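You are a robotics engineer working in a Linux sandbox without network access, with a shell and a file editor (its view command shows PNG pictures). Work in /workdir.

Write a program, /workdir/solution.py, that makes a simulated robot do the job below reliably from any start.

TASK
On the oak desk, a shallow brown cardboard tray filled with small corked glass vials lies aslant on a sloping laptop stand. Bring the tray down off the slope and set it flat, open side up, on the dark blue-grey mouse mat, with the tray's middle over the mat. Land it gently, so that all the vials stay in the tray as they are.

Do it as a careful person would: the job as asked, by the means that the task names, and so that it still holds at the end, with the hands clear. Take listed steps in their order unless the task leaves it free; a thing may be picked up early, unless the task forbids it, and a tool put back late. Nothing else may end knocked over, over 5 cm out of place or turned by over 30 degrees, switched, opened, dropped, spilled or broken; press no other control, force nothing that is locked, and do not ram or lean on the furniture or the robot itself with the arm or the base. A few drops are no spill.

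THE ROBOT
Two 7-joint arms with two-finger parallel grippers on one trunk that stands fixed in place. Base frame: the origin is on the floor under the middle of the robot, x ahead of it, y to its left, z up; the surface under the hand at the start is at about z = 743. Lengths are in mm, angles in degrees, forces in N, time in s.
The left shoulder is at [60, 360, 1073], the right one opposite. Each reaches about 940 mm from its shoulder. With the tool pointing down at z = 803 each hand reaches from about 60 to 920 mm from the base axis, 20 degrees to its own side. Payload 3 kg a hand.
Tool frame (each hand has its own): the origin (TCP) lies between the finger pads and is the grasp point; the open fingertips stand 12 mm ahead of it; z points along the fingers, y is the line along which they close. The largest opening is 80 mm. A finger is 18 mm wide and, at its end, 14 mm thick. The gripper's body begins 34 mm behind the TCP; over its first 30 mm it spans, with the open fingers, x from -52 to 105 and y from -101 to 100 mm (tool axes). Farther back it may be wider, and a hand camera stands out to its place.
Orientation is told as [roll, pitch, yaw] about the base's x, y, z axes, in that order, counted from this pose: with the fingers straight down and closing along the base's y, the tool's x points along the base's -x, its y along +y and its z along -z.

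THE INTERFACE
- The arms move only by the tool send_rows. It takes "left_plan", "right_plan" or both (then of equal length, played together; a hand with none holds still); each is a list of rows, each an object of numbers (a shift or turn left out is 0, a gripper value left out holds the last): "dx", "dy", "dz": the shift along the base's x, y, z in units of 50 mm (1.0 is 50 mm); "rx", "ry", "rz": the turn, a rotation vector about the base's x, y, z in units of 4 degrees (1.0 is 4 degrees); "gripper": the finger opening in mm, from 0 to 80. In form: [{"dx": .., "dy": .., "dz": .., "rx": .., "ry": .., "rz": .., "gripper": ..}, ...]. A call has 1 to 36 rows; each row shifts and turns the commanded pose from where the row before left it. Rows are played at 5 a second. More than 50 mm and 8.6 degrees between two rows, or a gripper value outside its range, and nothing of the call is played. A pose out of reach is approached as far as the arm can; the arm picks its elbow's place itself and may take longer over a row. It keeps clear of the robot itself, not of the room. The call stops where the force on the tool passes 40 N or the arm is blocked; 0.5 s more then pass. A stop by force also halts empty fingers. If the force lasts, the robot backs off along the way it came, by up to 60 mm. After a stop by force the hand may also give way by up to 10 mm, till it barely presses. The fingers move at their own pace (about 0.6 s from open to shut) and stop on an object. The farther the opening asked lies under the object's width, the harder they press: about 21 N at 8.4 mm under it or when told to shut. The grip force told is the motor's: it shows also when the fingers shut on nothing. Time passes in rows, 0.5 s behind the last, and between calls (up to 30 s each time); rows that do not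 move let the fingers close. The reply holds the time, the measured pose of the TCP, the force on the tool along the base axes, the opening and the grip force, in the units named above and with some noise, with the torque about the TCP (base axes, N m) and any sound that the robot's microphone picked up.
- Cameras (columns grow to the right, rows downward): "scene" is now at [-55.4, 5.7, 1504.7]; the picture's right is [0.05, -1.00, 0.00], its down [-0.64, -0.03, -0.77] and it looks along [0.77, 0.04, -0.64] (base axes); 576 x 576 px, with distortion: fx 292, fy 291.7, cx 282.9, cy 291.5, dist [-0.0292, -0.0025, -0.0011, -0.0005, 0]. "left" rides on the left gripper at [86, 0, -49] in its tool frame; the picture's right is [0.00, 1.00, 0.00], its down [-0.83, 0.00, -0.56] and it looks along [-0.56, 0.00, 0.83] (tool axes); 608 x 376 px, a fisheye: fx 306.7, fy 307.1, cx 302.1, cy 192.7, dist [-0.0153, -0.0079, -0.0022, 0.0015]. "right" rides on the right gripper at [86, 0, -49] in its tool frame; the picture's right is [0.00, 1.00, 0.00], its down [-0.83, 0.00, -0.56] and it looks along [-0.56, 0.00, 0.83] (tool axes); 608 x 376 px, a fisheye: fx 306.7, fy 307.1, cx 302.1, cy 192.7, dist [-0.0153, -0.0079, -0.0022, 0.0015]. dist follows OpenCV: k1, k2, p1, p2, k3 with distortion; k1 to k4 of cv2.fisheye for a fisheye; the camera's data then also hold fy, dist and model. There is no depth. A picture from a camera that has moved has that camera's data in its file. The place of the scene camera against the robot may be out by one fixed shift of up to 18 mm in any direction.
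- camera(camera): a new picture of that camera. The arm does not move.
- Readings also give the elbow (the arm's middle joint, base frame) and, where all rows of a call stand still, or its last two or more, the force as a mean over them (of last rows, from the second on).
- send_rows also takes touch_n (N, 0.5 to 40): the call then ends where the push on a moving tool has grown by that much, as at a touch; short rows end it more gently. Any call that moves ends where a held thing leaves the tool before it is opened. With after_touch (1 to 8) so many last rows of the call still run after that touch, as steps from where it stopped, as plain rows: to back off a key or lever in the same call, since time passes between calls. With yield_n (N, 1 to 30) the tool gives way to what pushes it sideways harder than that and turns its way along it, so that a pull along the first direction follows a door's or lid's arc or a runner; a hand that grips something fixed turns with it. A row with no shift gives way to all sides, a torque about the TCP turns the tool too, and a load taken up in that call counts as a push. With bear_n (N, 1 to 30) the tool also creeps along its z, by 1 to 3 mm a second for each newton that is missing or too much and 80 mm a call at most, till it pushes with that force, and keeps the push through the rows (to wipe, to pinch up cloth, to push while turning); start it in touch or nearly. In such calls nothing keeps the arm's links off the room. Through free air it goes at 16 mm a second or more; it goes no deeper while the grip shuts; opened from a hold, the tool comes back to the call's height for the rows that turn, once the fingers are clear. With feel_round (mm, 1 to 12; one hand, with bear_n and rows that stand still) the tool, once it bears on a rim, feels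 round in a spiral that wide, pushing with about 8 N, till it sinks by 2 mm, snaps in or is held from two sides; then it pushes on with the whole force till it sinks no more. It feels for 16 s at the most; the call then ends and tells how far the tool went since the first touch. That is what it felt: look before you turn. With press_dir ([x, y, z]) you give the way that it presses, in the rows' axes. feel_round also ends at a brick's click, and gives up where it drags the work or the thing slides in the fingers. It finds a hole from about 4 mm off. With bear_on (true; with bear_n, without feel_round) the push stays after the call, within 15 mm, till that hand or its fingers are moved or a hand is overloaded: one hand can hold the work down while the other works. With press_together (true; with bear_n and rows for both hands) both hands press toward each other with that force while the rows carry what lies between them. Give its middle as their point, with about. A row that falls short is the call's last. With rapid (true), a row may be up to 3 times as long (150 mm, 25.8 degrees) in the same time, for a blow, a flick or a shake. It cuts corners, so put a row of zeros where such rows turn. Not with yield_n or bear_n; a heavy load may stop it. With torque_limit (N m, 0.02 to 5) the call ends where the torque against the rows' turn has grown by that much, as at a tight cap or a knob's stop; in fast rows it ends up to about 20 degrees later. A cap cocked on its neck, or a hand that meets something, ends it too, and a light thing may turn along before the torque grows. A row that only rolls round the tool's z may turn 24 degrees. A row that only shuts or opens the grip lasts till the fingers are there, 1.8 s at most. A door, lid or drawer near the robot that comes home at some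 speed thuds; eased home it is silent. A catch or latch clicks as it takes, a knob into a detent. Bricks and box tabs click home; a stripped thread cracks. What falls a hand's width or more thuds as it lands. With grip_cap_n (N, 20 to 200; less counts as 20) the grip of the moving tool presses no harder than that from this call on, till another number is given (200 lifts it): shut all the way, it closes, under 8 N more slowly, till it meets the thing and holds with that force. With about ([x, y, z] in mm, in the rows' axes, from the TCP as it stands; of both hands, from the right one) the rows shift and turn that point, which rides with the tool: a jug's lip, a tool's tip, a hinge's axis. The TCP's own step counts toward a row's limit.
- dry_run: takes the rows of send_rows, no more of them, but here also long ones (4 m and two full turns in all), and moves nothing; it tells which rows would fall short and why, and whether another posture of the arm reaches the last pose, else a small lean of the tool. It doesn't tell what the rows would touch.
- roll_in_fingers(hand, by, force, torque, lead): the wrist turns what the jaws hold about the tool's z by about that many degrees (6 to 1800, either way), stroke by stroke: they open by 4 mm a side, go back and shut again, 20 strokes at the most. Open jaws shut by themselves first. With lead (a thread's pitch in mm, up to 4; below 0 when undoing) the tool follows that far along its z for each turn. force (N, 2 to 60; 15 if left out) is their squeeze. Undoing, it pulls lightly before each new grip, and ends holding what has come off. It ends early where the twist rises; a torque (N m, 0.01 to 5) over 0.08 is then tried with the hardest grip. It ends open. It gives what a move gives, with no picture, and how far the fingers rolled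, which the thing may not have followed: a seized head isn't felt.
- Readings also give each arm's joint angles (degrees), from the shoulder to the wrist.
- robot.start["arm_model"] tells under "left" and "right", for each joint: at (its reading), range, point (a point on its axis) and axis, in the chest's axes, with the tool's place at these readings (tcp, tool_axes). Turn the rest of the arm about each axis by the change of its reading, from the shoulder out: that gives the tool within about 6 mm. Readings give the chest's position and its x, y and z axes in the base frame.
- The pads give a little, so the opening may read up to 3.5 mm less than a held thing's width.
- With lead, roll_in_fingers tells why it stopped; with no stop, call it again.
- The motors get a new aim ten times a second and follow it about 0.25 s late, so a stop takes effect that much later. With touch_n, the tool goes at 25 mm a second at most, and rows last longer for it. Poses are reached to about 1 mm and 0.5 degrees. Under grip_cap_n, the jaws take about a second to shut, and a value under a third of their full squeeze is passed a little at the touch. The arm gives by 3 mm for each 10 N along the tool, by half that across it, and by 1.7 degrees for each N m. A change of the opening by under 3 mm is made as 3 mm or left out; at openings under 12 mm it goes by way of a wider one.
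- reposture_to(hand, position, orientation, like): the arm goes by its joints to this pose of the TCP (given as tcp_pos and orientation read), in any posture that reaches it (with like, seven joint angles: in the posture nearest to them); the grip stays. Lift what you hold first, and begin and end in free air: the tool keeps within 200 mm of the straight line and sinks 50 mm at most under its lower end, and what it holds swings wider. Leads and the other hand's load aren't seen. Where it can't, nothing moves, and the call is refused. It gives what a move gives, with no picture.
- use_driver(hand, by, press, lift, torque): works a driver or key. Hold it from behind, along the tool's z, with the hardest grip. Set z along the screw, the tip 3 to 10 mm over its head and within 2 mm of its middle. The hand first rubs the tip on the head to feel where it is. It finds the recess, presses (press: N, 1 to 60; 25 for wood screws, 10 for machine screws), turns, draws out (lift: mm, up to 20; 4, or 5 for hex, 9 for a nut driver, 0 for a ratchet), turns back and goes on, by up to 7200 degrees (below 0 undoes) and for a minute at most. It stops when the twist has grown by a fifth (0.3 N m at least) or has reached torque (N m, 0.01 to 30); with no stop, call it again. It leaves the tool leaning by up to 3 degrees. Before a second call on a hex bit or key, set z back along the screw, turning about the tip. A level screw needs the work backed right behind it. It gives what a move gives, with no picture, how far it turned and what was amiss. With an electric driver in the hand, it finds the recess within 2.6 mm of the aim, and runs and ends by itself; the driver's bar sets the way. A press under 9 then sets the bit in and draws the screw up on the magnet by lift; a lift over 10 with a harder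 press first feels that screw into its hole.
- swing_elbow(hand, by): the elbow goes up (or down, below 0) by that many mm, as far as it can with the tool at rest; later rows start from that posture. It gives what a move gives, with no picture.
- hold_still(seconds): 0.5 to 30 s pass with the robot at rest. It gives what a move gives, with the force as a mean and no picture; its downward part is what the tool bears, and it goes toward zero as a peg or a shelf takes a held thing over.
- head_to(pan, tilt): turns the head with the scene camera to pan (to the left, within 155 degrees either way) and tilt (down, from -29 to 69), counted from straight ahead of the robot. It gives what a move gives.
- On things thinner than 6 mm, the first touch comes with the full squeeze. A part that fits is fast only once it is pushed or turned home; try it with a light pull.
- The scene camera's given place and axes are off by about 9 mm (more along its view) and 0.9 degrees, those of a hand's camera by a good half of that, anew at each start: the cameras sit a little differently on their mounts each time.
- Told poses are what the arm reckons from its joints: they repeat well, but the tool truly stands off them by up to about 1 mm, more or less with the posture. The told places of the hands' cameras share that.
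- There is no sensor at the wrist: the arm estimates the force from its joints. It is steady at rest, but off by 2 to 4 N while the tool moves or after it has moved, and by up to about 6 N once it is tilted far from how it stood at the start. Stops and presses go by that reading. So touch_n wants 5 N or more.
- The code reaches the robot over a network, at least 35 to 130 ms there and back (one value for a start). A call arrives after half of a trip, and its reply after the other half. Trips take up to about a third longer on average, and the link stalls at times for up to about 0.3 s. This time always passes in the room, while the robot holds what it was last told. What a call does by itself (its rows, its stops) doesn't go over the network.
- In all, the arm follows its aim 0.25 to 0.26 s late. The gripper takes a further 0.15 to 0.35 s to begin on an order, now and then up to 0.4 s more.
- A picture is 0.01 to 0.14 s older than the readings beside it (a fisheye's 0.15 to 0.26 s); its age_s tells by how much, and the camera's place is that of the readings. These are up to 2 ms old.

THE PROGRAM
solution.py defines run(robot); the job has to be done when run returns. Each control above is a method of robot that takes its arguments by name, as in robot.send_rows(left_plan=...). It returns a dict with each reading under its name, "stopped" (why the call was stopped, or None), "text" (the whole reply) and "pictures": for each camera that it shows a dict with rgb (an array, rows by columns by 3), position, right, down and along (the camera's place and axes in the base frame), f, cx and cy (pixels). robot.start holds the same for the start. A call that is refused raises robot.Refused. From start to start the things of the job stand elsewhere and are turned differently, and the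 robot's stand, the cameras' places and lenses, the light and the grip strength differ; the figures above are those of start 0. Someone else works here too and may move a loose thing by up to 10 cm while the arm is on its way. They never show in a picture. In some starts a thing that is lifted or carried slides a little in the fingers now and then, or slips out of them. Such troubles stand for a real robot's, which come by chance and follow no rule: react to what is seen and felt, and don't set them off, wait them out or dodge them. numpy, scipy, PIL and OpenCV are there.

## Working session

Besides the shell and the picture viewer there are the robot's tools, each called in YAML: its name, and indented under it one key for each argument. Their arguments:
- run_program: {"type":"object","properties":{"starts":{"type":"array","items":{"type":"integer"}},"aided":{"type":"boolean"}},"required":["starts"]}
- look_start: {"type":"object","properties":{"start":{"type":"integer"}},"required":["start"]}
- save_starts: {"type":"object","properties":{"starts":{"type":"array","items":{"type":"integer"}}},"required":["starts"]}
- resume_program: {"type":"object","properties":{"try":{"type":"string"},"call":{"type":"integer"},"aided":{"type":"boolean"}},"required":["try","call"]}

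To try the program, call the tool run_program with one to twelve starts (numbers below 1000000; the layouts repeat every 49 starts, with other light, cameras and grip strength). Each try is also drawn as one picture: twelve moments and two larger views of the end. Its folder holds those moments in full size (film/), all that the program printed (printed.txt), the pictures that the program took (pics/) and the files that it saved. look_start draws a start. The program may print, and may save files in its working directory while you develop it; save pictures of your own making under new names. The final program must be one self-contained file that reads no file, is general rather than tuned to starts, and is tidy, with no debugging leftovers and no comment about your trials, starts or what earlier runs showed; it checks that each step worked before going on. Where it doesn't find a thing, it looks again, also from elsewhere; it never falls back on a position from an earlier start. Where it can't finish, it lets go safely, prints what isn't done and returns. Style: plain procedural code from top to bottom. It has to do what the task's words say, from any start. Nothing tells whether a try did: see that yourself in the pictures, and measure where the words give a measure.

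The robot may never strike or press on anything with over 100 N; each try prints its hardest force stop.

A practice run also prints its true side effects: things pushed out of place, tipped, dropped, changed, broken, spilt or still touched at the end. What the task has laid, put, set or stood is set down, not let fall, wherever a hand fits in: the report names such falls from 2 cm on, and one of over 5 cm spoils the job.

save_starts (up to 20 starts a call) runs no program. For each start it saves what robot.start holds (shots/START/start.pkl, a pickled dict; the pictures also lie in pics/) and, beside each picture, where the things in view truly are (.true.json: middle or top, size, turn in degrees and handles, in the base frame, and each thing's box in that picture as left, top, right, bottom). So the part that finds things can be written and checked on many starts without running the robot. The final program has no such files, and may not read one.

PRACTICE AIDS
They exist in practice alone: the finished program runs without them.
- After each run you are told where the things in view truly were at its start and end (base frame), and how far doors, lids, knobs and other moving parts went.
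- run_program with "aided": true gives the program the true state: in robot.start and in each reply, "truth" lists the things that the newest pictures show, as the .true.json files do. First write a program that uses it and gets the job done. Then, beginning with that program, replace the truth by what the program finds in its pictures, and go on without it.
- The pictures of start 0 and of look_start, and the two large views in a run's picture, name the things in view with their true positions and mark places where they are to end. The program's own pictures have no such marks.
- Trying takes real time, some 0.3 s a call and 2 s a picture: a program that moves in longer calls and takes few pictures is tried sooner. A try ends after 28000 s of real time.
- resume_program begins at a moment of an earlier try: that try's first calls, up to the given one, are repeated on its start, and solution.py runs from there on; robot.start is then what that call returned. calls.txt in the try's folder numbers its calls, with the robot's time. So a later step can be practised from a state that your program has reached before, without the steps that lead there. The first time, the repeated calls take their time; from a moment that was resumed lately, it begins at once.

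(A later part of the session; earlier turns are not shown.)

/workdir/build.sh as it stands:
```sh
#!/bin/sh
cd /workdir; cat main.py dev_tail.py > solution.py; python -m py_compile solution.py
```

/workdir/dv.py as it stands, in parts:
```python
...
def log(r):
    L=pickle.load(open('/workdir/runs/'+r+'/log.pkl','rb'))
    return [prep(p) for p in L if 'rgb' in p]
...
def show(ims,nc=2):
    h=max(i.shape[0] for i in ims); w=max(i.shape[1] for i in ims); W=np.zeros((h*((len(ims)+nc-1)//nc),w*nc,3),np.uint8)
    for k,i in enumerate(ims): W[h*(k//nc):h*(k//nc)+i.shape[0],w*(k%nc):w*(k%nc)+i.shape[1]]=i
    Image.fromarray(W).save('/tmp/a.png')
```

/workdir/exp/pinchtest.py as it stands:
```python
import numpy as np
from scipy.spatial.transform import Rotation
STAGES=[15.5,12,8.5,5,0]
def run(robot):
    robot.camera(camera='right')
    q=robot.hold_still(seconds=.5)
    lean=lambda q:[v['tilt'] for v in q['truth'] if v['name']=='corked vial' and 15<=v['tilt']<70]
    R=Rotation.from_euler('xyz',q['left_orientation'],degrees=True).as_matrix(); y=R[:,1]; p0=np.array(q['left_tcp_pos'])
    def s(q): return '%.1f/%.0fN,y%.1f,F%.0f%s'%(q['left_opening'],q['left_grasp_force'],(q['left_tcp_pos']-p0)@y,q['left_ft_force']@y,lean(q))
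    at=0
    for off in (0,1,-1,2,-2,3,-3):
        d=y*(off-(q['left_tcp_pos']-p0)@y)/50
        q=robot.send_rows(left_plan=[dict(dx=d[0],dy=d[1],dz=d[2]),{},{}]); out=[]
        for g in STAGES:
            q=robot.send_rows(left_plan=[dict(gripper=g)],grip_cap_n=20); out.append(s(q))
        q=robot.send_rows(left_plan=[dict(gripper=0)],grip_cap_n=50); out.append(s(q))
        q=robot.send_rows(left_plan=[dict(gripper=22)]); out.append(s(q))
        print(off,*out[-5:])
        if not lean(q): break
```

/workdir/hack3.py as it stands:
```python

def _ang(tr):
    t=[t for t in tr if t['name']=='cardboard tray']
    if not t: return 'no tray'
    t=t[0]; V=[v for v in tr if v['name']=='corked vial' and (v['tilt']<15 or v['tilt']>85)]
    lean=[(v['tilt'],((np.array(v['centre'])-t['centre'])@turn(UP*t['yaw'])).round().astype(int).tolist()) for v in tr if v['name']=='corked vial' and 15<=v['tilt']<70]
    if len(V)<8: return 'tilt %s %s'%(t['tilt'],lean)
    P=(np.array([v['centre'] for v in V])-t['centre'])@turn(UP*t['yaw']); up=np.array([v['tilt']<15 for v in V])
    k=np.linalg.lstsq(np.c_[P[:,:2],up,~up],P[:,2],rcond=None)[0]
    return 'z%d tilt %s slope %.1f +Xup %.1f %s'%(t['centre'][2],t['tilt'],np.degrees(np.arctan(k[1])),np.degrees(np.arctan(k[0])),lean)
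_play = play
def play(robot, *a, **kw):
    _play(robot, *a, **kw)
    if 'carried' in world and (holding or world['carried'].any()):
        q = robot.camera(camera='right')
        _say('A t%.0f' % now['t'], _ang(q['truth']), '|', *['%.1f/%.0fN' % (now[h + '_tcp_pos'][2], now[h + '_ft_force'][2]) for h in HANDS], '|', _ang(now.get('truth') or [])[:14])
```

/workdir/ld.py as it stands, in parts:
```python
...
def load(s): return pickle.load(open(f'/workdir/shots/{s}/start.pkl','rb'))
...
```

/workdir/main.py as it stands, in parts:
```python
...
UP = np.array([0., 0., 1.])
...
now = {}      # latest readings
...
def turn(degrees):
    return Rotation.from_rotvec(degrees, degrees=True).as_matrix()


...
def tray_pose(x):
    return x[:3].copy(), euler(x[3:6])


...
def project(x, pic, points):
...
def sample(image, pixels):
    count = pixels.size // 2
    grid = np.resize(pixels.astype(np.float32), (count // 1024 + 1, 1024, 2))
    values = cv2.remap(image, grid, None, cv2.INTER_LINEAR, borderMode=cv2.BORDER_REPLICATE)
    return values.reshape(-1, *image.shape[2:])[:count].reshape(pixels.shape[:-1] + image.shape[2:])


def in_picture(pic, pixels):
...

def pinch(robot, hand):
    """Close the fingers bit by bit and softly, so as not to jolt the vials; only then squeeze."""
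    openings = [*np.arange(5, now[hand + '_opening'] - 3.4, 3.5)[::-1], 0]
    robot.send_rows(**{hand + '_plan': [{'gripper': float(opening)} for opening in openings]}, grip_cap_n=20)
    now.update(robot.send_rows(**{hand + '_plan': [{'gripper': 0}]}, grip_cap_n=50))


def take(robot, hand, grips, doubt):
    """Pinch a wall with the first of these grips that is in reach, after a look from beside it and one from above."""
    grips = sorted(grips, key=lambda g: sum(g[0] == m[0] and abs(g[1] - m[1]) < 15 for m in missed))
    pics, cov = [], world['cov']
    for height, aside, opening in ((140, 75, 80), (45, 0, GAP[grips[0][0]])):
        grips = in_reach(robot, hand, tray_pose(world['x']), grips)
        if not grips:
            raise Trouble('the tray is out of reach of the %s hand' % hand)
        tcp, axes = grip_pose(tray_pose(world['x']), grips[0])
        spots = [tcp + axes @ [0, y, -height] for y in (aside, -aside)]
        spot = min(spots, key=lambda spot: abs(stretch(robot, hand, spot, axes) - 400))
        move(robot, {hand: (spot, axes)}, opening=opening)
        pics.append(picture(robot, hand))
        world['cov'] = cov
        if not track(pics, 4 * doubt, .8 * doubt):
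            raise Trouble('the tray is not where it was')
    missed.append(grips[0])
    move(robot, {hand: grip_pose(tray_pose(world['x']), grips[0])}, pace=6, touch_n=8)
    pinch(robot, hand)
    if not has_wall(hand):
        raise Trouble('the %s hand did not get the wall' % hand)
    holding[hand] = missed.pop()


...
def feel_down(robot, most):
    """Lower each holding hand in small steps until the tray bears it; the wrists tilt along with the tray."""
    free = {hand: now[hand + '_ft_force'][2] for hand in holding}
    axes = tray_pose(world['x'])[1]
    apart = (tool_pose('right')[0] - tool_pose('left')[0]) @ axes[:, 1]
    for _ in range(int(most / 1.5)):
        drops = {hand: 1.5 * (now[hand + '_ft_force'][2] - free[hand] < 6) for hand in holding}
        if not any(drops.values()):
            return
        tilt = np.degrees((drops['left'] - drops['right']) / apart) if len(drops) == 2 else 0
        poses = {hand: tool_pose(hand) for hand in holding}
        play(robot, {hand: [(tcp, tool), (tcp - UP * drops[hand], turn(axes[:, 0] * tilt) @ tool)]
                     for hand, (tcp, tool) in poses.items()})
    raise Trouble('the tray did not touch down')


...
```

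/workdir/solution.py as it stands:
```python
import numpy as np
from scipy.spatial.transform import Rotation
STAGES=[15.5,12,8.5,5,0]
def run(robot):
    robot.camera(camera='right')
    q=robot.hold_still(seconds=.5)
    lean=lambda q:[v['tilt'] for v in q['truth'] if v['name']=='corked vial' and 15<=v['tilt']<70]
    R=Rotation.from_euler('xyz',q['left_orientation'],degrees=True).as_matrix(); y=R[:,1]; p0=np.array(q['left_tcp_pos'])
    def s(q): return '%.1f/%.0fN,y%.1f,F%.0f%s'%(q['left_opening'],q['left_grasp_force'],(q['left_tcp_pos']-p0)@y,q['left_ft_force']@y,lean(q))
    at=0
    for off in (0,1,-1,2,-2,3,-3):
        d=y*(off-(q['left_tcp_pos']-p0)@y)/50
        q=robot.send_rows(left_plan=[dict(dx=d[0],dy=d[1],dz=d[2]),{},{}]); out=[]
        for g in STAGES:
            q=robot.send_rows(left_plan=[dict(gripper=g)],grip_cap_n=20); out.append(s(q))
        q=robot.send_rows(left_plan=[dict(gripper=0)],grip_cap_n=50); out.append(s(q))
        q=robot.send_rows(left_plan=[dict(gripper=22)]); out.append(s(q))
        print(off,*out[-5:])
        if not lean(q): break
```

resume_program:
  try: "028_start499"
  call: 24
  aided: true

```text
start 499: the program ran to its end; ended at 60 s after 10 calls; force stops 0; side effects: vial was pushed out of place; vial tray is still touched; vial tray doesn't lie flat; picture: runs/029_start499/film.png
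truly, at the start (base frame, mm): cardboard tray middle [692.0, 296.0, 851.0], turned -129.0 degrees; mouse mat middle [432.0, 28.0, 741.0], turned 129.0 degrees; corked vial middle [544.0, 289.0, 826.0], turned -133.0 degrees; corked vial middle [575.0, 326.0, 826.0], turned -133.0 degrees; corked vial middle [606.0, 363.0, 826.0], turned -133.0 degrees; desk lamp shade middle [753.0, -289.0, 1054.0], turned to -0.0 degrees (shut -10.0, open 45.0); corked vial middle [635.0, 401.0, 826.0], turned -133.0 degrees; corked vial middle [630.0, 252.0, 856.0], turned -128.0 degrees; corked vial middle [600.0, 214.0, 856.0], turned -128.0 degrees; corked vial middle [659.0, 290.0, 856.0], turned -128.0 degrees; corked vial middle [663.0, 440.0, 826.0], turned -133.0 degrees; corked vial middle [689.0, 327.0, 856.0], turned -128.0 degrees; wide monitor power button middle [811.0, -183.0, 856.0], slid to -0.0 (shut 0.0, open 3.0); corked vial middle [700.0, 387.0, 850.0], turned -141.0 degrees; corked vial middle [680.0, 237.0, 864.0], turned -129.0 degrees; corked vial middle [650.0, 198.0, 864.0], turned -128.0 degrees
truly, at the end (base frame, mm): cardboard tray middle [691.0, 296.0, 851.0], turned -128.0 degrees; mouse mat middle [432.0, 28.0, 741.0], turned 129.0 degrees; corked vial middle [667.0, 159.0, 871.0], turned -120.0 degrees; corked vial middle [681.0, 485.0, 823.0], turned -134.0 degrees; corked vial middle [702.0, 163.0, 862.0], turned -135.0 degrees; corked vial middle [661.0, 441.0, 825.0], turned -133.0 degrees; corked vial middle [633.0, 402.0, 826.0], turned -133.0 degrees; corked vial middle [649.0, 198.0, 864.0], turned -128.0 degrees; corked vial middle [734.0, 200.0, 862.0], turned -134.0 degrees; corked vial middle [724.0, 455.0, 833.0], turned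 179.0 degrees; corked vial middle [666.0, 216.0, 851.0], turned -120.0 degrees; corked vial middle [679.0, 237.0, 864.0], turned -129.0 degrees; corked vial middle [604.0, 363.0, 826.0], turned -133.0 degrees; corked vial middle [599.0, 215.0, 855.0], turned -128.0 degrees; corked vial middle [698.0, 388.0, 850.0], turned -141.0 degrees; corked vial middle [763.0, 238.0, 862.0], turned -135.0 degrees
truly, parts that move: desk lamp shade turns from -10 (shut) to 45 (open) degrees: -0 at the start, -0 to -0 on the way, -0 at the end; wide monitor power button slides from 0 (shut) to 3 (open) mm: -0 at the start, -0 to -0 on the way, -0 at the end; desk lamp upper arm turns from -30 (shut) to 40 (open) degrees: -0 at the start, -0 to -0 on the way, -0 at the end
0 7.8/0N,y0.0,F3[35] 5.7/0N,y0.0,F3[35] 3.9/20N,y-0.2,F3[] 3.9/20N,y-0.2,F3[] 22.1/0N,y-0.1,F3[]
```

```bash
cd /workdir && sed -i 's/^STAGES=.*/STAGES=[15.5,12,8.5,5.2,4.8,4.4,4,3.6,0]/; s/out\[-5:\]/out[-9:]/' exp/pinchtest.py && cp exp/pinchtest.py solution.py
```

```text
(no output)
```

resume_program:
  try: "028_start499"
  call: 24
  aided: true

```text
start 499: the program ran to its end; ended at 102 s after 50 calls; force stops 0; side effects: vial was pushed out of place; vial tray is still touched; vial tray doesn't lie flat; picture: runs/030_start499/film.png
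truly, at the start (base frame, mm): cardboard tray middle [692.0, 296.0, 851.0], turned -129.0 degrees; mouse mat middle [432.0, 28.0, 741.0], turned 129.0 degrees; corked vial middle [544.0, 289.0, 826.0], turned -133.0 degrees; corked vial middle [575.0, 326.0, 826.0], turned -133.0 degrees; corked vial middle [606.0, 363.0, 826.0], turned -133.0 degrees; desk lamp shade middle [753.0, -289.0, 1054.0], turned to -0.0 degrees (shut -10.0, open 45.0); corked vial middle [635.0, 401.0, 826.0], turned -133.0 degrees; corked vial middle [630.0, 252.0, 856.0], turned -128.0 degrees; corked vial middle [600.0, 214.0, 856.0], turned -128.0 degrees; corked vial middle [659.0, 290.0, 856.0], turned -128.0 degrees; corked vial middle [663.0, 440.0, 826.0], turned -133.0 degrees; corked vial middle [689.0, 327.0, 856.0], turned -128.0 degrees; wide monitor power button middle [811.0, -183.0, 856.0], slid to -0.0 (shut 0.0, open 3.0); corked vial middle [700.0, 387.0, 850.0], turned -141.0 degrees; corked vial middle [680.0, 237.0, 864.0], turned -129.0 degrees; corked vial middle [650.0, 198.0, 864.0], turned -128.0 degrees
truly, at the end (base frame, mm): cardboard tray middle [690.0, 296.0, 851.0], turned -128.0 degrees; mouse mat middle [432.0, 28.0, 741.0], turned 129.0 degrees; corked vial middle [666.0, 159.0, 871.0], turned -120.0 degrees; corked vial middle [680.0, 485.0, 823.0], turned -134.0 degrees; corked vial middle [702.0, 164.0, 862.0], turned -135.0 degrees; corked vial middle [659.0, 442.0, 825.0], turned -132.0 degrees; corked vial middle [648.0, 199.0, 864.0], turned -128.0 degrees; corked vial middle [632.0, 402.0, 826.0], turned -132.0 degrees; corked vial middle [733.0, 201.0, 862.0], turned -134.0 degrees; corked vial middle [722.0, 455.0, 832.0], turned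 179.0 degrees; corked vial middle [665.0, 216.0, 851.0], turned -120.0 degrees; corked vial middle [678.0, 237.0, 864.0], turned -129.0 degrees; corked vial middle [603.0, 363.0, 826.0], turned -132.0 degrees; corked vial middle [598.0, 215.0, 855.0], turned -128.0 degrees; corked vial middle [696.0, 389.0, 850.0], turned -141.0 degrees; corked vial middle [762.0, 238.0, 862.0], turned -134.0 degrees
truly, parts that move: desk lamp shade turns from -10 (shut) to 45 (open) degrees: -0 at the start, -0 to -0 on the way, -0 at the end; wide monitor power button slides from 0 (shut) to 3 (open) mm: -0 at the start, -0 to -0 on the way, -0 at the end
0 7.8/0N,y0.0,F3[35] 5.7/0N,y0.0,F3[35] 5.7/0N,y0.0,F3[35] 5.7/0N,y0.0,F3[35] 5.7/0N,y0.0,F3[35] 4.2/3N,y-0.2,F3[35] 3.9/24N,y-0.2,F3[35] 3.9/24N,y-0.2,F3[35] 21.8/0N,y-0.1,F3[35]
1 7.8/0N,y1.1,F2[35] 5.7/0N,y1.0,F2[35] 6.0/0N,y1.1,F2[35] 6.0/0N,y1.1,F2[35] 5.7/0N,y1.1,F2[35] 4.2/2N,y0.8,F1[36] 3.9/24N,y0.8,F1[36] 3.9/24N,y0.8,F2[36] 21.8/0N,y0.9,F2[36]
-1 7.8/0N,y-0.3,F3[35] 6.0/0N,y-0.1,F4[35] 6.0/0N,y-0.1,F4[35] 6.0/1N,y-0.2,F4[35] 6.0/0N,y-0.2,F4[35] 4.2/2N,y0.1,F4[36] 3.9/24N,y-0.0,F5[36] 3.9/24N,y-0.0,F5[36] 21.8/0N,y-0.9,F3[36]
2 8.1/0N,y1.9,F2[36] 6.2/1N,y1.7,F1[36] 6.2/0N,y1.7,F1[36] 6.2/1N,y1.7,F1[36] 5.2/1N,y1.6,F2[36] 5.2/1N,y1.6,F2[36] 3.9/23N,y1.5,F2[] 3.9/23N,y1.5,F2[] 21.8/0N,y2.2,F2[]
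```

```bash
cd /workdir && cat > solution.py <<'E'
def run(robot):
    for cap in (20,200):
      for start,S in ((14,[4]),(22,[4]),(14,[9,4]),(22,[9,4]),(14,[8,4]),(22,[8,4]),(14,[10.7,7.4,4]),(22,[13,8.5,4]),(14,[7,4,4])):
        q=robot.send_rows(left_plan=[dict(gripper=start)],right_plan=[dict(gripper=start)],grip_cap_n=cap); o=[]; t=q['t']
        for g in S:
            q=robot.send_rows(left_plan=[dict(gripper=g)]); o.append('%.1f/%.0f'%(q['left_opening'],q['left_grasp_force']))
        t1=q['t']; q=robot.send_rows(right_plan=[dict(gripper=g) for g in S])
        print(cap,start,S,*o,'| %.1f/%.0f %.1fs'%(q['right_opening'],q['right_grasp_force'],q['t']-t1))
E
```

```text
(no output)
```

resume_program:
  try: "026_start231"
  call: 1
  aided: true

```text
start 231: the program ran to its end; ended at 108 s after 74 calls; force stops 0; side effects: vial tray doesn't lie flat; picture: runs/031_start231/film.png
truly, at the start (base frame, mm): cardboard tray middle [925.0, 320.0, 863.0], turned -141.0 degrees; mouse mat middle [609.0, -2.0, 754.0], turned 43.0 degrees
truly, at the end (base frame, mm): cardboard tray middle [925.0, 320.0, 863.0], turned -141.0 degrees; mouse mat middle [609.0, -2.0, 754.0], turned 43.0 degrees
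20 14 [4] 4.2/0 | 3.0/0 1.2s
20 22 [4] 3.0/0 | 4.2/0 2.5s
20 14 [9, 4] 8.4/0 3.8/0 | 3.4/0 1.9s
20 22 [9, 4] 9.9/0 3.8/0 | 3.8/0 2.2s
20 14 [8, 4] 7.6/0 4.9/0 | 4.2/0 2.2s
20 22 [8, 4] 8.0/0 3.8/0 | 3.8/0 2.6s
20 14 [10.7, 7.4, 4] 11.0/0 8.0/0 3.4/0 | 3.4/0 2.2s
20 22 [13, 8.5, 4] 15.6/0 9.1/0 6.1/0 | 4.6/0 4.0s
20 14 [7, 4, 4] 7.2/0 4.6/0 4.6/0 | 3.8/0 2.3s
200 14 [4] 3.0/0 | 3.4/0 0.9s
200 22 [4] 4.6/0 | 4.6/0 1.2s
200 14 [9, 4] 8.7/0 4.2/0 | 4.9/0 2.3s
200 22 [9, 4] 8.4/0 4.6/0 | 3.8/0 1.3s
200 14 [8, 4] 8.7/0 3.8/0 | 3.4/0 2.1s
200 22 [8, 4] 8.0/0 3.4/0 | 3.8/0 2.0s
200 14 [10.7, 7.4, 4] 10.6/0 7.2/0 4.6/0 | 3.4/0 1.3s
200 22 [13, 8.5, 4] 13.7/0 8.7/0 3.8/0 | 4.2/0 2.5s
200 14 [7, 4, 4] 7.6/0 3.4/0 3.4/0 | 3.4/0 2.2s
```

```bash
cd /workdir && python - <<'E'
s=open('main.py').read()
a=s.index("def pinch"); b=s.index("def take(robot")
s=s[:a]+'''def set_fingers(robot, hand, opening, force=20):
    now.update(robot.send_rows(**{hand + '_plan': [{'gripper': opening}]}, grip_cap_n=force))


def pinch(robot, hand):
    """Ease both fingers up to the wall, so as not to jolt the vials; only then squeeze."""
    for _ in range(4):
        set_fingers(robot, hand, 8.5)
        set_fingers(robot, hand, 4)
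        if now[hand + '_opening'] < 4.5:
            break
    set_fingers(robot, hand, 0)
    set_fingers(robot, hand, 0, force=50)


'''+s[b:]
old=s[s.index("        drops = {hand: 1.5 *"):s.index("        tilt = np.degrees((drops")]
new='''        borne = {hand: now[hand + '_ft_force'][2] - free[hand] for hand in holding}
        if min(borne.values()) >= 6:
            return
        drops = {hand: 1.5 * (force < 6) - .7 * (force > 10) for hand, force in borne.items()}
'''
s=s.replace(old,new)
open('main.py','w').write(s)
E
./build.sh; cat hack3.py >> solution.py
```

```text
(no output)
```

run_program:
  starts: [499,548,597,497,546]
  aided: true

```text
start 499: the program ran to its end; ended at 104 s after 77 calls; force stops 0; side effects: none; picture: runs/032_start499/film.png
truly, at the start (base frame, mm): cardboard tray middle [692.0, 296.0, 851.0], turned -129.0 degrees; mouse mat middle [432.0, 28.0, 741.0], turned 129.0 degrees; corked vial middle [544.0, 289.0, 826.0], turned -133.0 degrees; corked vial middle [575.0, 326.0, 826.0], turned -133.0 degrees; corked vial middle [606.0, 363.0, 826.0], turned -133.0 degrees; desk lamp shade middle [753.0, -289.0, 1054.0], turned to -0.0 degrees (shut -10.0, open 45.0); corked vial middle [635.0, 401.0, 826.0], turned -133.0 degrees; corked vial middle [630.0, 252.0, 856.0], turned -128.0 degrees; corked vial middle [600.0, 214.0, 856.0], turned -128.0 degrees; corked vial middle [659.0, 290.0, 856.0], turned -128.0 degrees; corked vial middle [663.0, 440.0, 826.0], turned -133.0 degrees; corked vial middle [689.0, 327.0, 856.0], turned -128.0 degrees; wide monitor power button middle [811.0, -183.0, 856.0], slid to -0.0 (shut 0.0, open 3.0); corked vial middle [700.0, 387.0, 850.0], turned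 -141.0 degrees; corked vial middle [680.0, 237.0, 864.0], turned -129.0 degrees; corked vial middle [650.0, 198.0, 864.0], turned -128.0 degrees
truly, at the end (base frame, mm): cardboard tray middle [449.0, 1.0, 764.0], turned -138.0 degrees; desk lamp upper arm middle [708.0, -379.0, 1110.0], turned to -0.0 degrees (shut -30.0, open 40.0)
truly, parts that move: desk lamp shade turns from -10 (shut) to 45 (open) degrees: -0 at the start, -0 to -0 on the way, -0 at the end; wide monitor power button slides from 0 (shut) to 3 (open) mm: -0 at the start, -0 to -0 on the way, -0 at the end; desk lamp upper arm turns from -30 (shut) to 40 (open) degrees: -0 at the start, -0 to -0 on the way, -0 at the end
The tray lies flat on the mouse mat.

start 548: the program ran to its end; ended at 127 s after 95 calls; force stops 0; side effects: none; picture: runs/032_start548/film.png
truly, at the start (base frame, mm): cardboard tray middle [692.0, 296.0, 851.0], turned -129.0 degrees; mouse mat middle [432.0, 28.0, 741.0], turned 129.0 degrees; corked vial middle [606.0, 363.0, 826.0], turned -133.0 degrees; corked vial middle [575.0, 326.0, 826.0], turned -133.0 degrees; corked vial middle [635.0, 401.0, 826.0], turned -133.0 degrees; corked vial middle [659.0, 290.0, 856.0], turned -128.0 degrees; corked vial middle [689.0, 327.0, 856.0], turned -128.0 degrees; corked vial middle [544.0, 289.0, 826.0], turned -133.0 degrees; corked vial middle [700.0, 387.0, 850.0], turned -141.0 degrees; corked vial middle [630.0, 252.0, 856.0], turned -128.0 degrees; corked vial middle [663.0, 440.0, 826.0], turned -133.0 degrees; corked vial middle [600.0, 214.0, 856.0], turned -128.0 degrees; corked vial middle [707.0, 278.0, 864.0], turned -130.0 degrees; corked vial middle [680.0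, 237.0, 864.0], turned -129.0 degrees; corked vial middle [725.0, 342.0, 845.0], turned -155.0 degrees; corked vial middle [684.0, 484.0, 824.0], turned -134.0 degrees
truly, at the end (base frame, mm): cardboard tray middle [466.0, 4.0, 764.0], turned -133.0 degrees; desk lamp upper arm middle [708.0, -379.0, 1110.0], turned to -0.0 degrees (shut -30.0, open 40.0)
truly, parts that move: desk lamp upper arm turns from -30 (shut) to 40 (open) degrees: -0 at the start, -0 to -0 on the way, -0 at the end
The tray lies flat on the mouse mat.

start 597: the program ran to its end; ended at 120 s after 91 calls; force stops 0; side effects: none; picture: runs/032_start597/film.png
truly, at the start (base frame, mm): cardboard tray middle [692.0, 295.0, 851.0], turned -129.0 degrees; mouse mat middle [432.0, 28.0, 741.0], turned 129.0 degrees; corked vial middle [606.0, 363.0, 826.0], turned -133.0 degrees; corked vial middle [635.0, 401.0, 826.0], turned -133.0 degrees; corked vial middle [575.0, 326.0, 826.0], turned -133.0 degrees; corked vial middle [654.0, 449.0, 823.0], turned -132.0 degrees; corked vial middle [544.0, 289.0, 826.0], turned -133.0 degrees; corked vial middle [676.0, 494.0, 821.0], turned -133.0 degrees; corked vial middle [692.0, 412.0, 833.0], turned -160.0 degrees; corked vial middle [690.0, 327.0, 856.0], turned -128.0 degrees; corked vial middle [660.0, 290.0, 856.0], turned -128.0 degrees; corked vial middle [706.0, 442.0, 831.0], turned -130.0 degrees; corked vial middle [630.0, 252.0, 856.0], turned -128.0 degrees; corked vial middle [600.0, 214.0, 856.0], turned -128.0 degrees; corked vial middle [725.0, 341.0, 845.0], turned -155.0 degrees; corked vial middle [707.0, 278.0, 864.0], turned -130.0 degrees
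truly, at the end (base frame, mm): cardboard tray middle [467.0, 5.0, 764.0], turned -133.0 degrees; desk lamp upper arm middle [708.0, -379.0, 1110.0], turned to -0.0 degrees (shut -30.0, open 40.0)
truly, parts that move: desk lamp upper arm turns from -30 (shut) to 40 (open) degrees: -0 at the start, -0 to -0 on the way, -0 at the end
The tray lies flat on the mouse mat.

start 497: the program ran to its end; ended at 129 s after 95 calls; force stops 0; side effects: vial was pushed out of place; picture: runs/032_start497/film.png
truly, at the start (base frame, mm): cardboard tray middle [942.0, -251.0, 856.0], turned -174.0 degrees; mouse mat middle [520.0, -303.0, 747.0], turned -11.0 degrees; desk lamp shade middle [568.0, -705.0, 1059.0], turned to -0.0 degrees (shut -10.0, open 45.0); desk lamp upper arm middle [473.0, -735.0, 1115.0], turned to -0.0 degrees (shut -30.0, open 40.0); desk lamp lower arm middle [475.0, -735.0, 930.0], turned to -0.0 degrees (shut -30.0, open 20.0); desk lamp switch middle [499.0, -676.0, 783.0], turned to -0.0 degrees (shut 0.0, open 50.0); wide monitor power button middle [685.0, -672.0, 861.0], slid to -0.0 (shut 0.0, open 3.0); desk lamp middle [505.0, -732.0, 770.0], turned -174.0 degrees; inkjet printer power button middle [278.0, -771.0, 810.0], slid to -0.0 (shut 0.0, open 3.0)
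truly, at the end (base frame, mm): cardboard tray middle [519.0, -305.0, 768.0], turned -164.0 degrees; desk lamp upper arm middle [473.0, -735.0, 1115.0], turned to -0.0 degrees (shut -30.0, open 40.0); desk lamp shade middle [568.0, -705.0, 1059.0], turned to -0.0 degrees (shut -10.0, open 45.0)
truly, parts that move: desk lamp shade turns from -10 (shut) to 45 (open) degrees: -0 at the start, -0 to -0 on the way, -0 at the end; desk lamp upper arm turns from -30 (shut) to 40 (open) degrees: -0 at the start, -0 to -0 on the way, -0 at the end; desk lamp lower arm turns from -30 (shut) to 20 (open) degrees: -0 at the start, -0 to -0 on the way, -0 at the end; desk lamp switch turns from 0 (shut) to 50 (open) degrees: -0 at the start, -0 to -0 on the way, -0 at the end; wide monitor power button slides from 0 (shut) to 3 (open) mm: -0 at the start, -0 to -0 on the way, -0 at the end; inkjet printer power button slides from 0 (shut) to 3 (open) mm: -0 at the start, -0 to -0 on the way, -0 at the end
The tray lies flat on the mouse mat.

start 546: the program ran to its end; ended at 128 s after 89 calls; force stops 0; side effects: vial was pushed out of place; picture: runs/032_start546/film.png
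truly, at the start (base frame, mm): cardboard tray middle [942.0, -251.0, 856.0], turned -174.0 degrees; mouse mat middle [520.0, -303.0, 747.0], turned -11.0 degrees; corked vial middle [832.0, -186.0, 851.0], turned -176.0 degrees; corked vial middle [880.0, -181.0, 851.0], turned -176.0 degrees; corked vial middle [818.0, -242.0, 860.0], turned -174.0 degrees; corked vial middle [866.0, -237.0, 860.0], turned -174.0 degrees; corked vial middle [929.0, -176.0, 851.0], turned -176.0 degrees; corked vial middle [842.0, -290.0, 869.0], turned -174.0 degrees; corked vial middle [805.0, -305.0, 858.0], turned -141.0 degrees; corked vial middle [915.0, -232.0, 860.0], turned -174.0 degrees; corked vial middle [866.0, -286.0, 855.0], turned -162.0 degrees; corked vial middle [977.0, -171.0, 851.0], turned -176.0 degrees; corked vial middle [891.0, -285.0, 869.0], turned -174.0 degrees; corked vial middle [963.0, -227.0, 860.0], turned -174.0 degrees; desk lamp shade middle [568.0, -705.0, 1059.0], turned to -0.0 degrees (shut -10.0, open 45.0); corked vial middle [939.0, -280.0, 869.0], turned -174.0 degrees
truly, at the end (base frame, mm): cardboard tray middle [519.0, -303.0, 768.0], turned -164.0 degrees; desk lamp upper arm middle [473.0, -735.0, 1115.0], turned to -0.0 degrees (shut -30.0, open 40.0); desk lamp shade middle [568.0, -705.0, 1059.0], turned to -0.0 degrees (shut -10.0, open 45.0)
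truly, parts that move: desk lamp shade turns from -10 (shut) to 45 (open) degrees: -0 at the start, -0 to -0 on the way, -0 at the end; desk lamp upper arm turns from -30 (shut) to 40 (open) degrees: -0 at the start, -0 to -0 on the way, -0 at the end
The tray lies flat on the mouse mat.
```

```bash
cd /workdir && cat > lean.py <<'E'
import sys,glob,re
for f in sorted(glob.glob('runs/%s_*/dev.txt'%sys.argv[1])):
    print(f); last=None; prev=''
    for l in open(f):
        l=l.strip()
        if l.startswith(('take','feel','!','pull_for')): print('  ',l[:60])
        if l.startswith('A '):
            k=len(re.findall(r'\(\d+, \[',l))
            if k!=last: print('   <',prev[:-15]); print('   >',l[:-15])
            last=k; prev=l
E
python lean.py 032
```

```text
runs/032_start497/dev.txt
   take t55 right ['side', 133, 1] o4.2/34 F[0.3 1.6 0.6]
   pull_for t55 257.0
   < 
   > A t64 z851 tilt 10 slope 10.3 +Xup 0.6 [] | 1279.3/2N 886.6/-0N |
   take t80 left ['low', -98, 1] o3.8/34 F[2.5 4.4 1. ]
   feel_down t117 [(-0.9, 5, 164), (-0.3, 6, 100)]
runs/032_start499/dev.txt
   take t44 right ['side', 133, 1] o4.2/24 F[ 0.1 -0.1  0.1]
   pull_for t44 0.0
   < 
   > A t48 z851 tilt 10 slope 10.3 +Xup -0.0 [(35, [19, 52, 20])] | 953.5/2N 888.0/0N |
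   take t58 left ['low', -127, 1] o3.9/24 F[-0.9  1.8  0.6]
   feel_down t92 [(1.1, 7, 158), (0.5, 7, 160)]
   < A t98 z764 tilt 0 slope 0.0 +Xup 0.0 [(25, [18, 53, 10])] | 946.9/-1N 947.3/0N |
   > A t104 tilt 0 [] | 1279.5/-2N 1279.0
runs/032_start546/dev.txt
   take t48 right ['side', 132, 1] o4.1/39 F[0.2 1.4 1.3]
   pull_for t48 260.0
   < 
   > A t57 z851 tilt 10 slope 10.6 +Xup 1.0 [] | 1279.9/-0N 887.5/2N |
   take t84 left ['low', -97, 1] o3.9/39 F[-0.9 -0.1  1.3]
   feel_down t116 [(2.7, 5, 164), (1.9, 9, 102)]
runs/032_start548/dev.txt
   take t49 right ['side', 133, 1] o4.2/36 F[-0.3 -1.1  2.1]
   pull_for t49 0.0
   < 
   > A t53 z851 tilt 10 slope 10.2 +Xup 0.1 [(35, [19, 50, 20])] | 952.1/-1N 886.1/1N |
   take t70 left ['low', -126, 1] o3.9/35 F[-0.5 -0.2  0.2]
   feel_down t113 [(0.6, 11, 151), (2.5, 3, 161)]
   < A t120 z764 tilt 0 slope -0.0 +Xup -0.0 [(25, [19, 55, 10])] | 946.8/-1N 947.2/0N |
   > A t126 tilt 0 [] | 1280.0/-0N 1279.5
runs/032_start597/dev.txt
   take t44 right ['side', 133, 1] o4.2/23 F[-0.6 -2.4 -1.1]
   pull_for t44 0.0
   < 
   > A t48 z851 tilt 10 slope 10.4 +Xup 0.0 [(35, [20, 51, 20])] | 950.2/2N 886.8/-1N |
   take t62 left ['low', -126, 1] o4.0/23 F[0.  0.5 1.6]
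   feel_down t106 [(0.9, 10, 152), (0.2, 6, 160)]
   < A t113 z764 tilt 0 slope -0.0 +Xup -0.0 [(25, [20, 54, 10])] | 946.6/1N 947.2/2N |
   > A t119 tilt 0 [] | 1279.7/-1N 1279.6
```

```bash
cd /workdir && cp main.py exp/main_032.py; cat > v_.py <<'E'
from dv import *
def top(x,p,k=2.2):
    c,T=tray_pose(x); A,B=np.meshgrid(np.arange(-175,15,1/k),np.arange(135,-65,-1/k))
    P=c+np.dstack([A,B,0*A-x[8]+16])@T.T; px=project(x,p,P)
    im=sample(np.ascontiguousarray(p['rgb']),px)*in_picture(p,px)[...,None]; return (255*(im/255.)**.7).astype(np.uint8)
ims=[]
for r in ('032_start497','032_start546'):
    L=log(r); xe=pickle.load(open('runs/'+r+'/log.pkl','rb'))[-1]['x']
    ims+=[top(L[4]['x'],L[3]),top(xe,L[-2]),top(L[6]['x'],L[5]),top(xe,L[-3])]
    for p in L:
        t=[t for t in p['truth'] if t['name']=='cardboard tray']
        if t: 
            t=t[0]; l=[(v['tilt'],((np.array(v['centre'])-t['centre'])@turn(UP*t['yaw'])).round().astype(int).tolist()) for v in p['truth'] if v['name']=='corked vial' and 14<=v['tilt']<80]
            if l: print(r,p['camera'],p['t'],l)
show(ims,4)
E
python v_.py
```

```text
(no output)
```

View /tmp/a.png

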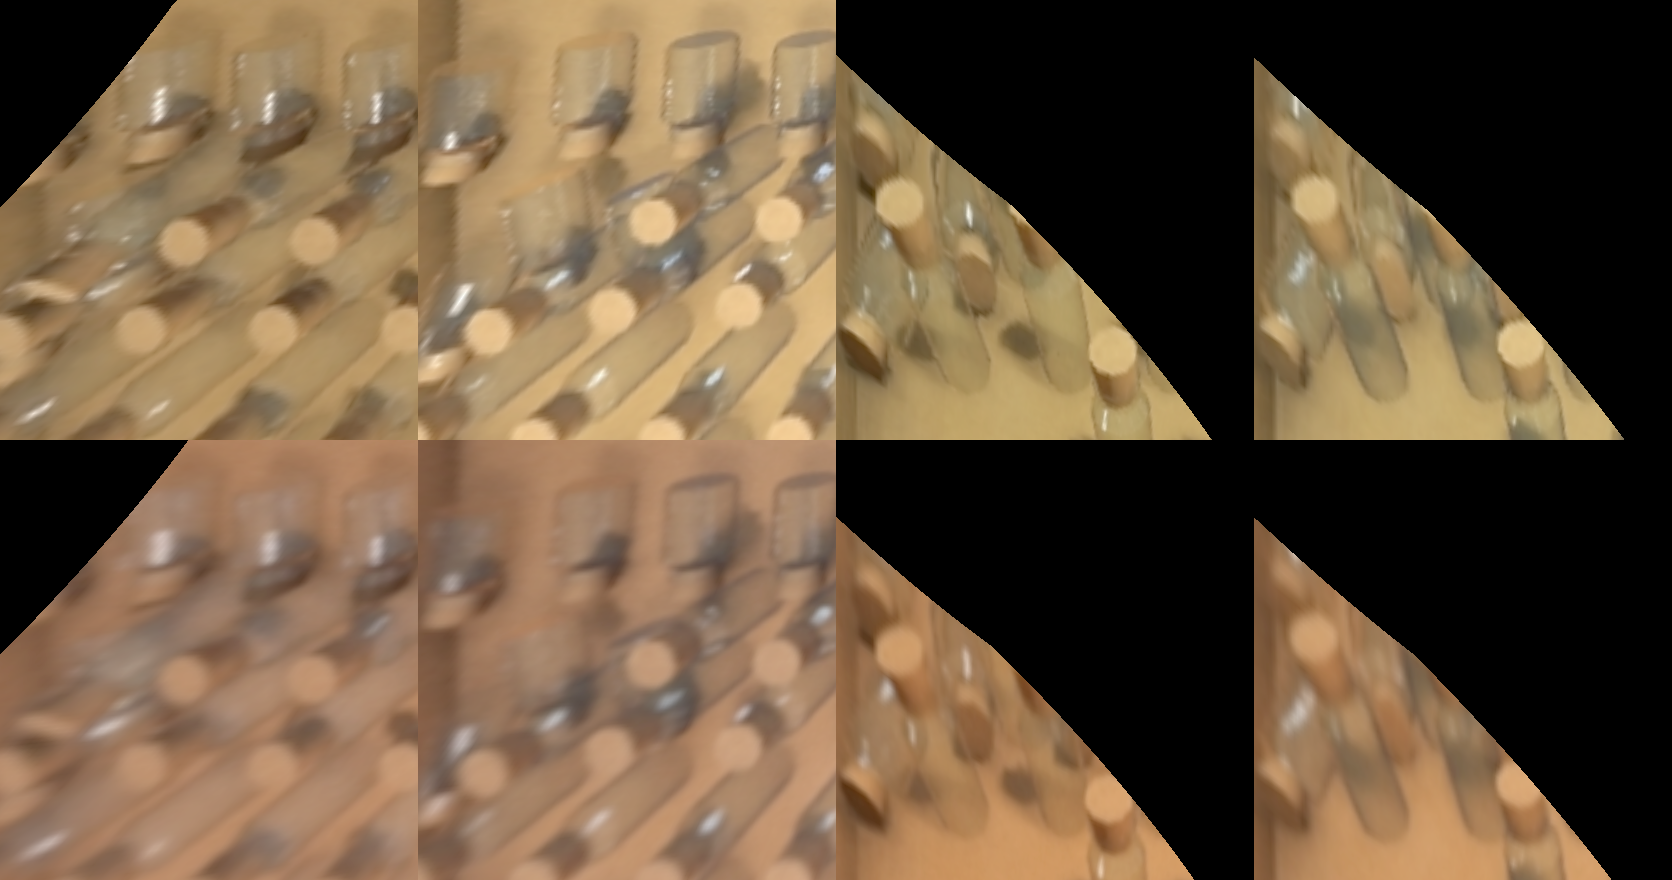

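```bash
cd /workdir && for n in 497 546; do sed -n 14,27p runs/032_start$n/calls.txt | tr '\n' ';' | sed 's/send_rows/r/g'; echo; done; printf 'def run(robot):\n    robot.hold_still(seconds=2)\n' > solution.py
```

```text
14 39.4 s r;15 40.5 s r;16 41.9 s r;17 43.1 s r;18 45.6 s r;19 46.9 s r;20 49.2 s r;21 50.4 s r;22 51.9 s r;23 53.6 s r;24 54.9 s r;25 63.5 s r;26 63.5 s camera;27 68.9 s r;
14 40.5 s r;15 42.3 s r;16 45.3 s r;17 47.0 s r;18 48.2 s r;19 56.8 s r;20 56.8 s camera;21 62.2 s r;22 62.2 s camera;23 62.3 s camera;24 64.3 s r;25 64.3 s camera;26 64.4 s camera;27 67.7 s r;
```

resume_program:
  try: "032_start497"
  call: 24
  aided: true

```text
start 497: the program ran to its end; ended at 58 s after 1 calls; force stops 0; side effects: vial tray is still touched; vial tray doesn't lie flat; picture: runs/033_start497/film.png
truly, at the start (base frame, mm): cardboard tray middle [942.0, -251.0, 856.0], turned -174.0 degrees; mouse mat middle [520.0, -303.0, 747.0], turned -11.0 degrees; desk lamp shade middle [568.0, -705.0, 1059.0], turned to -0.0 degrees (shut -10.0, open 45.0); desk lamp upper arm middle [473.0, -735.0, 1115.0], turned to -0.0 degrees (shut -30.0, open 40.0); desk lamp lower arm middle [475.0, -735.0, 930.0], turned to -0.0 degrees (shut -30.0, open 20.0); desk lamp switch middle [499.0, -676.0, 783.0], turned to -0.0 degrees (shut 0.0, open 50.0); wide monitor power button middle [685.0, -672.0, 861.0], slid to -0.0 (shut 0.0, open 3.0); desk lamp middle [505.0, -732.0, 770.0], turned -174.0 degrees; inkjet printer power button middle [278.0, -771.0, 810.0], slid to -0.0 (shut 0.0, open 3.0)
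truly, at the end (base frame, mm): cardboard tray middle [942.0, -251.0, 856.0], turned -174.0 degrees; mouse mat middle [520.0, -303.0, 747.0], turned -11.0 degrees; corked vial middle [854.0, -354.0, 867.0], turned -179.0 degrees; corked vial middle [805.0, -304.0, 858.0], turned -141.0 degrees; corked vial middle [842.0, -290.0, 869.0], turned -174.0 degrees; corked vial middle [904.0, -349.0, 867.0], turned -179.0 degrees; corked vial middle [866.0, -286.0, 855.0], turned -162.0 degrees; corked vial middle [891.0, -285.0, 869.0], turned -174.0 degrees; corked vial middle [818.0, -242.0, 860.0], turned -174.0 degrees; corked vial middle [928.0, -313.0, 875.0], turned -157.0 degrees; corked vial middle [952.0, -343.0, 867.0], turned 179.0 degrees; corked vial middle [866.0, -237.0, 860.0], turned -174.0 degrees; corked vial middle [939.0, -280.0, 869.0], turned -174.0 degrees; corked vial middle [975.0, -308.0, 875.0], turned -159.0 degrees; corked vial middle [915.0, -232.0, 860.0], turned -174.0 degrees; corked vial middle [832.0, -186.0, 851.0], turned -176.0 degrees
truly, parts that move: desk lamp shade turns from -10 (shut) to 45 (open) degrees: -0 at the start, -0 to -0 on the way, -0 at the end; desk lamp upper arm turns from -30 (shut) to 40 (open) degrees: -0 at the start, -0 to -0 on the way, -0 at the end; desk lamp lower arm turns from -30 (shut) to 20 (open) degrees: -0 at the start, -0 to -0 on the way, -0 at the end; desk lamp switch turns from 0 (shut) to 50 (open) degrees: -0 at the start, -0 to -0 on the way, -0 at the end; wide monitor power button slides from 0 (shut) to 3 (open) mm: -0 at the start, -0 to -0 on the way, -0 at the end; inkjet printer power button slides from 0 (shut) to 3 (open) mm: -0 at the start, -0 to -0 on the way, -0 at the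 end
```

resume_program:
  try: "032_start546"
  call: 18
  aided: true

```text
start 546: the program ran to its end; ended at 51 s after 1 calls; force stops 0; side effects: vial was pushed out of place; vial tray is still touched; vial tray doesn't lie flat; picture: runs/034_start546/film.png
truly, at the start (base frame, mm): cardboard tray middle [942.0, -251.0, 856.0], turned -174.0 degrees; mouse mat middle [520.0, -303.0, 747.0], turned -11.0 degrees; corked vial middle [832.0, -186.0, 851.0], turned -176.0 degrees; corked vial middle [880.0, -181.0, 851.0], turned -176.0 degrees; corked vial middle [818.0, -242.0, 860.0], turned -174.0 degrees; corked vial middle [866.0, -237.0, 860.0], turned -174.0 degrees; corked vial middle [929.0, -176.0, 851.0], turned -176.0 degrees; corked vial middle [842.0, -290.0, 869.0], turned -174.0 degrees; corked vial middle [805.0, -305.0, 858.0], turned -141.0 degrees; corked vial middle [915.0, -232.0, 860.0], turned -174.0 degrees; corked vial middle [866.0, -286.0, 855.0], turned -162.0 degrees; corked vial middle [977.0, -171.0, 851.0], turned -176.0 degrees; corked vial middle [891.0, -285.0, 869.0], turned -174.0 degrees; corked vial middle [963.0, -227.0, 860.0], turned -174.0 degrees; desk lamp shade middle [568.0, -705.0, 1059.0], turned to -0.0 degrees (shut -10.0, open 45.0); corked vial middle [939.0, -280.0, 869.0], turned -174.0 degrees
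truly, at the end (base frame, mm): cardboard tray middle [942.0, -250.0, 856.0], turned -174.0 degrees; mouse mat middle [520.0, -303.0, 747.0], turned -11.0 degrees; corked vial middle [854.0, -353.0, 867.0], turned -179.0 degrees; corked vial middle [806.0, -304.0, 857.0], turned -141.0 degrees; corked vial middle [843.0, -289.0, 869.0], turned -174.0 degrees; corked vial middle [904.0, -348.0, 867.0], turned -179.0 degrees; corked vial middle [866.0, -286.0, 855.0], turned -162.0 degrees; corked vial middle [892.0, -284.0, 869.0], turned -174.0 degrees; corked vial middle [819.0, -242.0, 860.0], turned -174.0 degrees; corked vial middle [929.0, -312.0, 875.0], turned -156.0 degrees; corked vial middle [952.0, -342.0, 867.0], turned 179.0 degrees; corked vial middle [867.0, -236.0, 860.0], turned -174.0 degrees; corked vial middle [940.0, -279.0, 869.0], turned -174.0 degrees; corked vial middle [976.0, -306.0, 875.0], turned -159.0 degrees; corked vial middle [916.0, -231.0, 860.0], turned -174.0 degrees; corked vial middle [832.0, -186.0, 851.0], turned -176.0 degrees
truly, parts that move: desk lamp shade turns from -10 (shut) to 45 (open) degrees: -0 at the start, -0 to -0 on the way, -0 at the end
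```

```bash
cd /workdir && cat > exp/pulltest.py <<'E'
import numpy as np
from scipy.spatial.transform import Rotation
FAR,ROWS,DOWN,RISE=255,140,.16,0
def run(robot):
    T=Rotation.from_euler('xyz',[10.25,0,-174],degrees=True).as_matrix()
    s=T@[FAR,-FAR*DOWN,RISE]/50; u=np.diff((1-np.cos(np.linspace(0,np.pi,ROWS+1)))/2)
    rows=[dict(dx=s[0]*k,dy=s[1]*k,dz=s[2]*k) for k in u]
    for i in range(0,ROWS,36):
        q=robot.send_rows(right_plan=rows[i:i+36]); print(np.round(np.array(q['right_ft_force'])@T,1),end='')
    robot.hold_still(seconds=2)
E
cp exp/pulltest.py solution.py
```

```text
(no output)
```

resume_program:
  try: "032_start497"
  call: 24
  aided: true

```text
start 497: the program ran to its end; ended at 88 s after 5 calls; force stops 0; side effects: vial was pushed out of place; vial tray is still touched; vial tray doesn't lie flat; picture: runs/035_start497/film.png
truly, at the start (base frame, mm): cardboard tray middle [942.0, -251.0, 856.0], turned -174.0 degrees; mouse mat middle [520.0, -303.0, 747.0], turned -11.0 degrees; desk lamp shade middle [568.0, -705.0, 1059.0], turned to -0.0 degrees (shut -10.0, open 45.0); desk lamp upper arm middle [473.0, -735.0, 1115.0], turned to -0.0 degrees (shut -30.0, open 40.0); desk lamp lower arm middle [475.0, -735.0, 930.0], turned to -0.0 degrees (shut -30.0, open 20.0); desk lamp switch middle [499.0, -676.0, 783.0], turned to -0.0 degrees (shut 0.0, open 50.0); wide monitor power button middle [685.0, -672.0, 861.0], slid to -0.0 (shut 0.0, open 3.0); desk lamp middle [505.0, -732.0, 770.0], turned -174.0 degrees; inkjet printer power button middle [278.0, -771.0, 810.0], slid to -0.0 (shut 0.0, open 3.0)
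truly, at the end (base frame, mm): cardboard tray middle [685.0, -241.0, 848.0], turned -174.0 degrees; mouse mat middle [520.0, -303.0, 747.0], turned -11.0 degrees; corked vial middle [596.0, -343.0, 859.0], turned -179.0 degrees; corked vial middle [548.0, -294.0, 849.0], turned -141.0 degrees; corked vial middle [585.0, -280.0, 861.0], turned -174.0 degrees; corked vial middle [646.0, -339.0, 859.0], turned -179.0 degrees; corked vial middle [608.0, -276.0, 847.0], turned -162.0 degrees; corked vial middle [634.0, -275.0, 861.0], turned -174.0 degrees; corked vial middle [561.0, -232.0, 852.0], turned -174.0 degrees; corked vial middle [670.0, -303.0, 867.0], turned -157.0 degrees; corked vial middle [694.0, -333.0, 860.0], turned 179.0 degrees; corked vial middle [609.0, -227.0, 852.0], turned -174.0 degrees; corked vial middle [682.0, -270.0, 862.0], turned -174.0 degrees; corked vial middle [718.0, -298.0, 868.0], turned -159.0 degrees; corked vial middle [658.0, -222.0, 853.0], turned -174.0 degrees; corked vial middle [575.0, -176.0, 842.0], turned -176.0 degrees
truly, parts that move: desk lamp shade turns from -10 (shut) to 45 (open) degrees: -0 at the start, -0 to -0 on the way, -0 at the end; desk lamp upper arm turns from -30 (shut) to 40 (open) degrees: -0 at the start, -0 to -0 on the way, -0 at the end; desk lamp lower arm turns from -30 (shut) to 20 (open) degrees: -0 at the start, -0 to -0 on the way, -0 at the end; desk lamp switch turns from 0 (shut) to 50 (open) degrees: -0 at the start, -0 to -0 on the way, -0 at the end; wide monitor power button slides from 0 (shut) to 3 (open) mm: -0 at the start, -0 to -0 on the way, -0 at the end; inkjet printer power button slides from 0 (shut) to 3 (open) mm: -0 at the start, -0 to -0 on the way, -0 at the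 end
[-3.5 -1.1 -0.2][-3.7 -0.3 -0. ][-1.5 -0.5  0.1][-3.4 -2.   0.5]
```

```bash
cd /workdir && sed -i 's/^FAR,ROWS.*/FAR,ROWS,DOWN,RISE=40,34,.16,0/' exp/pulltest.py; cp exp/pulltest.py solution.py
```

```text
(no output)
```

resume_program:
  try: "032_start497"
  call: 24
  aided: true

```text
start 497: the program ran to its end; ended at 65 s after 2 calls; force stops 0; side effects: vial was pushed out of place; vial tray is still touched; vial tray doesn't lie flat; picture: runs/036_start497/film.png
truly, at the start (base frame, mm): cardboard tray middle [942.0, -251.0, 856.0], turned -174.0 degrees; mouse mat middle [520.0, -303.0, 747.0], turned -11.0 degrees; desk lamp shade middle [568.0, -705.0, 1059.0], turned to -0.0 degrees (shut -10.0, open 45.0); desk lamp upper arm middle [473.0, -735.0, 1115.0], turned to -0.0 degrees (shut -30.0, open 40.0); desk lamp lower arm middle [475.0, -735.0, 930.0], turned to -0.0 degrees (shut -30.0, open 20.0); desk lamp switch middle [499.0, -676.0, 783.0], turned to -0.0 degrees (shut 0.0, open 50.0); wide monitor power button middle [685.0, -672.0, 861.0], slid to -0.0 (shut 0.0, open 3.0); desk lamp middle [505.0, -732.0, 770.0], turned -174.0 degrees; inkjet printer power button middle [278.0, -771.0, 810.0], slid to -0.0 (shut 0.0, open 3.0)
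truly, at the end (base frame, mm): cardboard tray middle [902.0, -250.0, 855.0], turned -174.0 degrees; mouse mat middle [520.0, -303.0, 747.0], turned -11.0 degrees; corked vial middle [814.0, -352.0, 866.0], turned -180.0 degrees; corked vial middle [765.0, -303.0, 857.0], turned -141.0 degrees; corked vial middle [802.0, -288.0, 868.0], turned -174.0 degrees; corked vial middle [864.0, -347.0, 866.0], turned -179.0 degrees; corked vial middle [826.0, -285.0, 854.0], turned -162.0 degrees; corked vial middle [851.0, -283.0, 868.0], turned -174.0 degrees; corked vial middle [778.0, -241.0, 859.0], turned -174.0 degrees; corked vial middle [888.0, -312.0, 874.0], turned -157.0 degrees; corked vial middle [912.0, -342.0, 866.0], turned 179.0 degrees; corked vial middle [827.0, -236.0, 859.0], turned -174.0 degrees; corked vial middle [899.0, -278.0, 868.0], turned -174.0 degrees; corked vial middle [935.0, -306.0, 874.0], turned -159.0 degrees; corked vial middle [875.0, -231.0, 859.0], turned -174.0 degrees; corked vial middle [792.0, -185.0, 850.0], turned -176.0 degrees
truly, parts that move: desk lamp shade turns from -10 (shut) to 45 (open) degrees: -0 at the start, -0 to -0 on the way, -0 at the end; desk lamp upper arm turns from -30 (shut) to 40 (open) degrees: -0 at the start, -0 to -0 on the way, -0 at the end; desk lamp lower arm turns from -30 (shut) to 20 (open) degrees: -0 at the start, -0 to -0 on the way, -0 at the end; desk lamp switch turns from 0 (shut) to 50 (open) degrees: -0 at the start, -0 to -0 on the way, -0 at the end; wide monitor power button slides from 0 (shut) to 3 (open) mm: -0 at the start, -0 to -0 on the way, -0 at the end; inkjet printer power button slides from 0 (shut) to 3 (open) mm: -0 at the start, -0 to -0 on the way, -0 at the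 end
[-2.4 -0.8  0.7]
```

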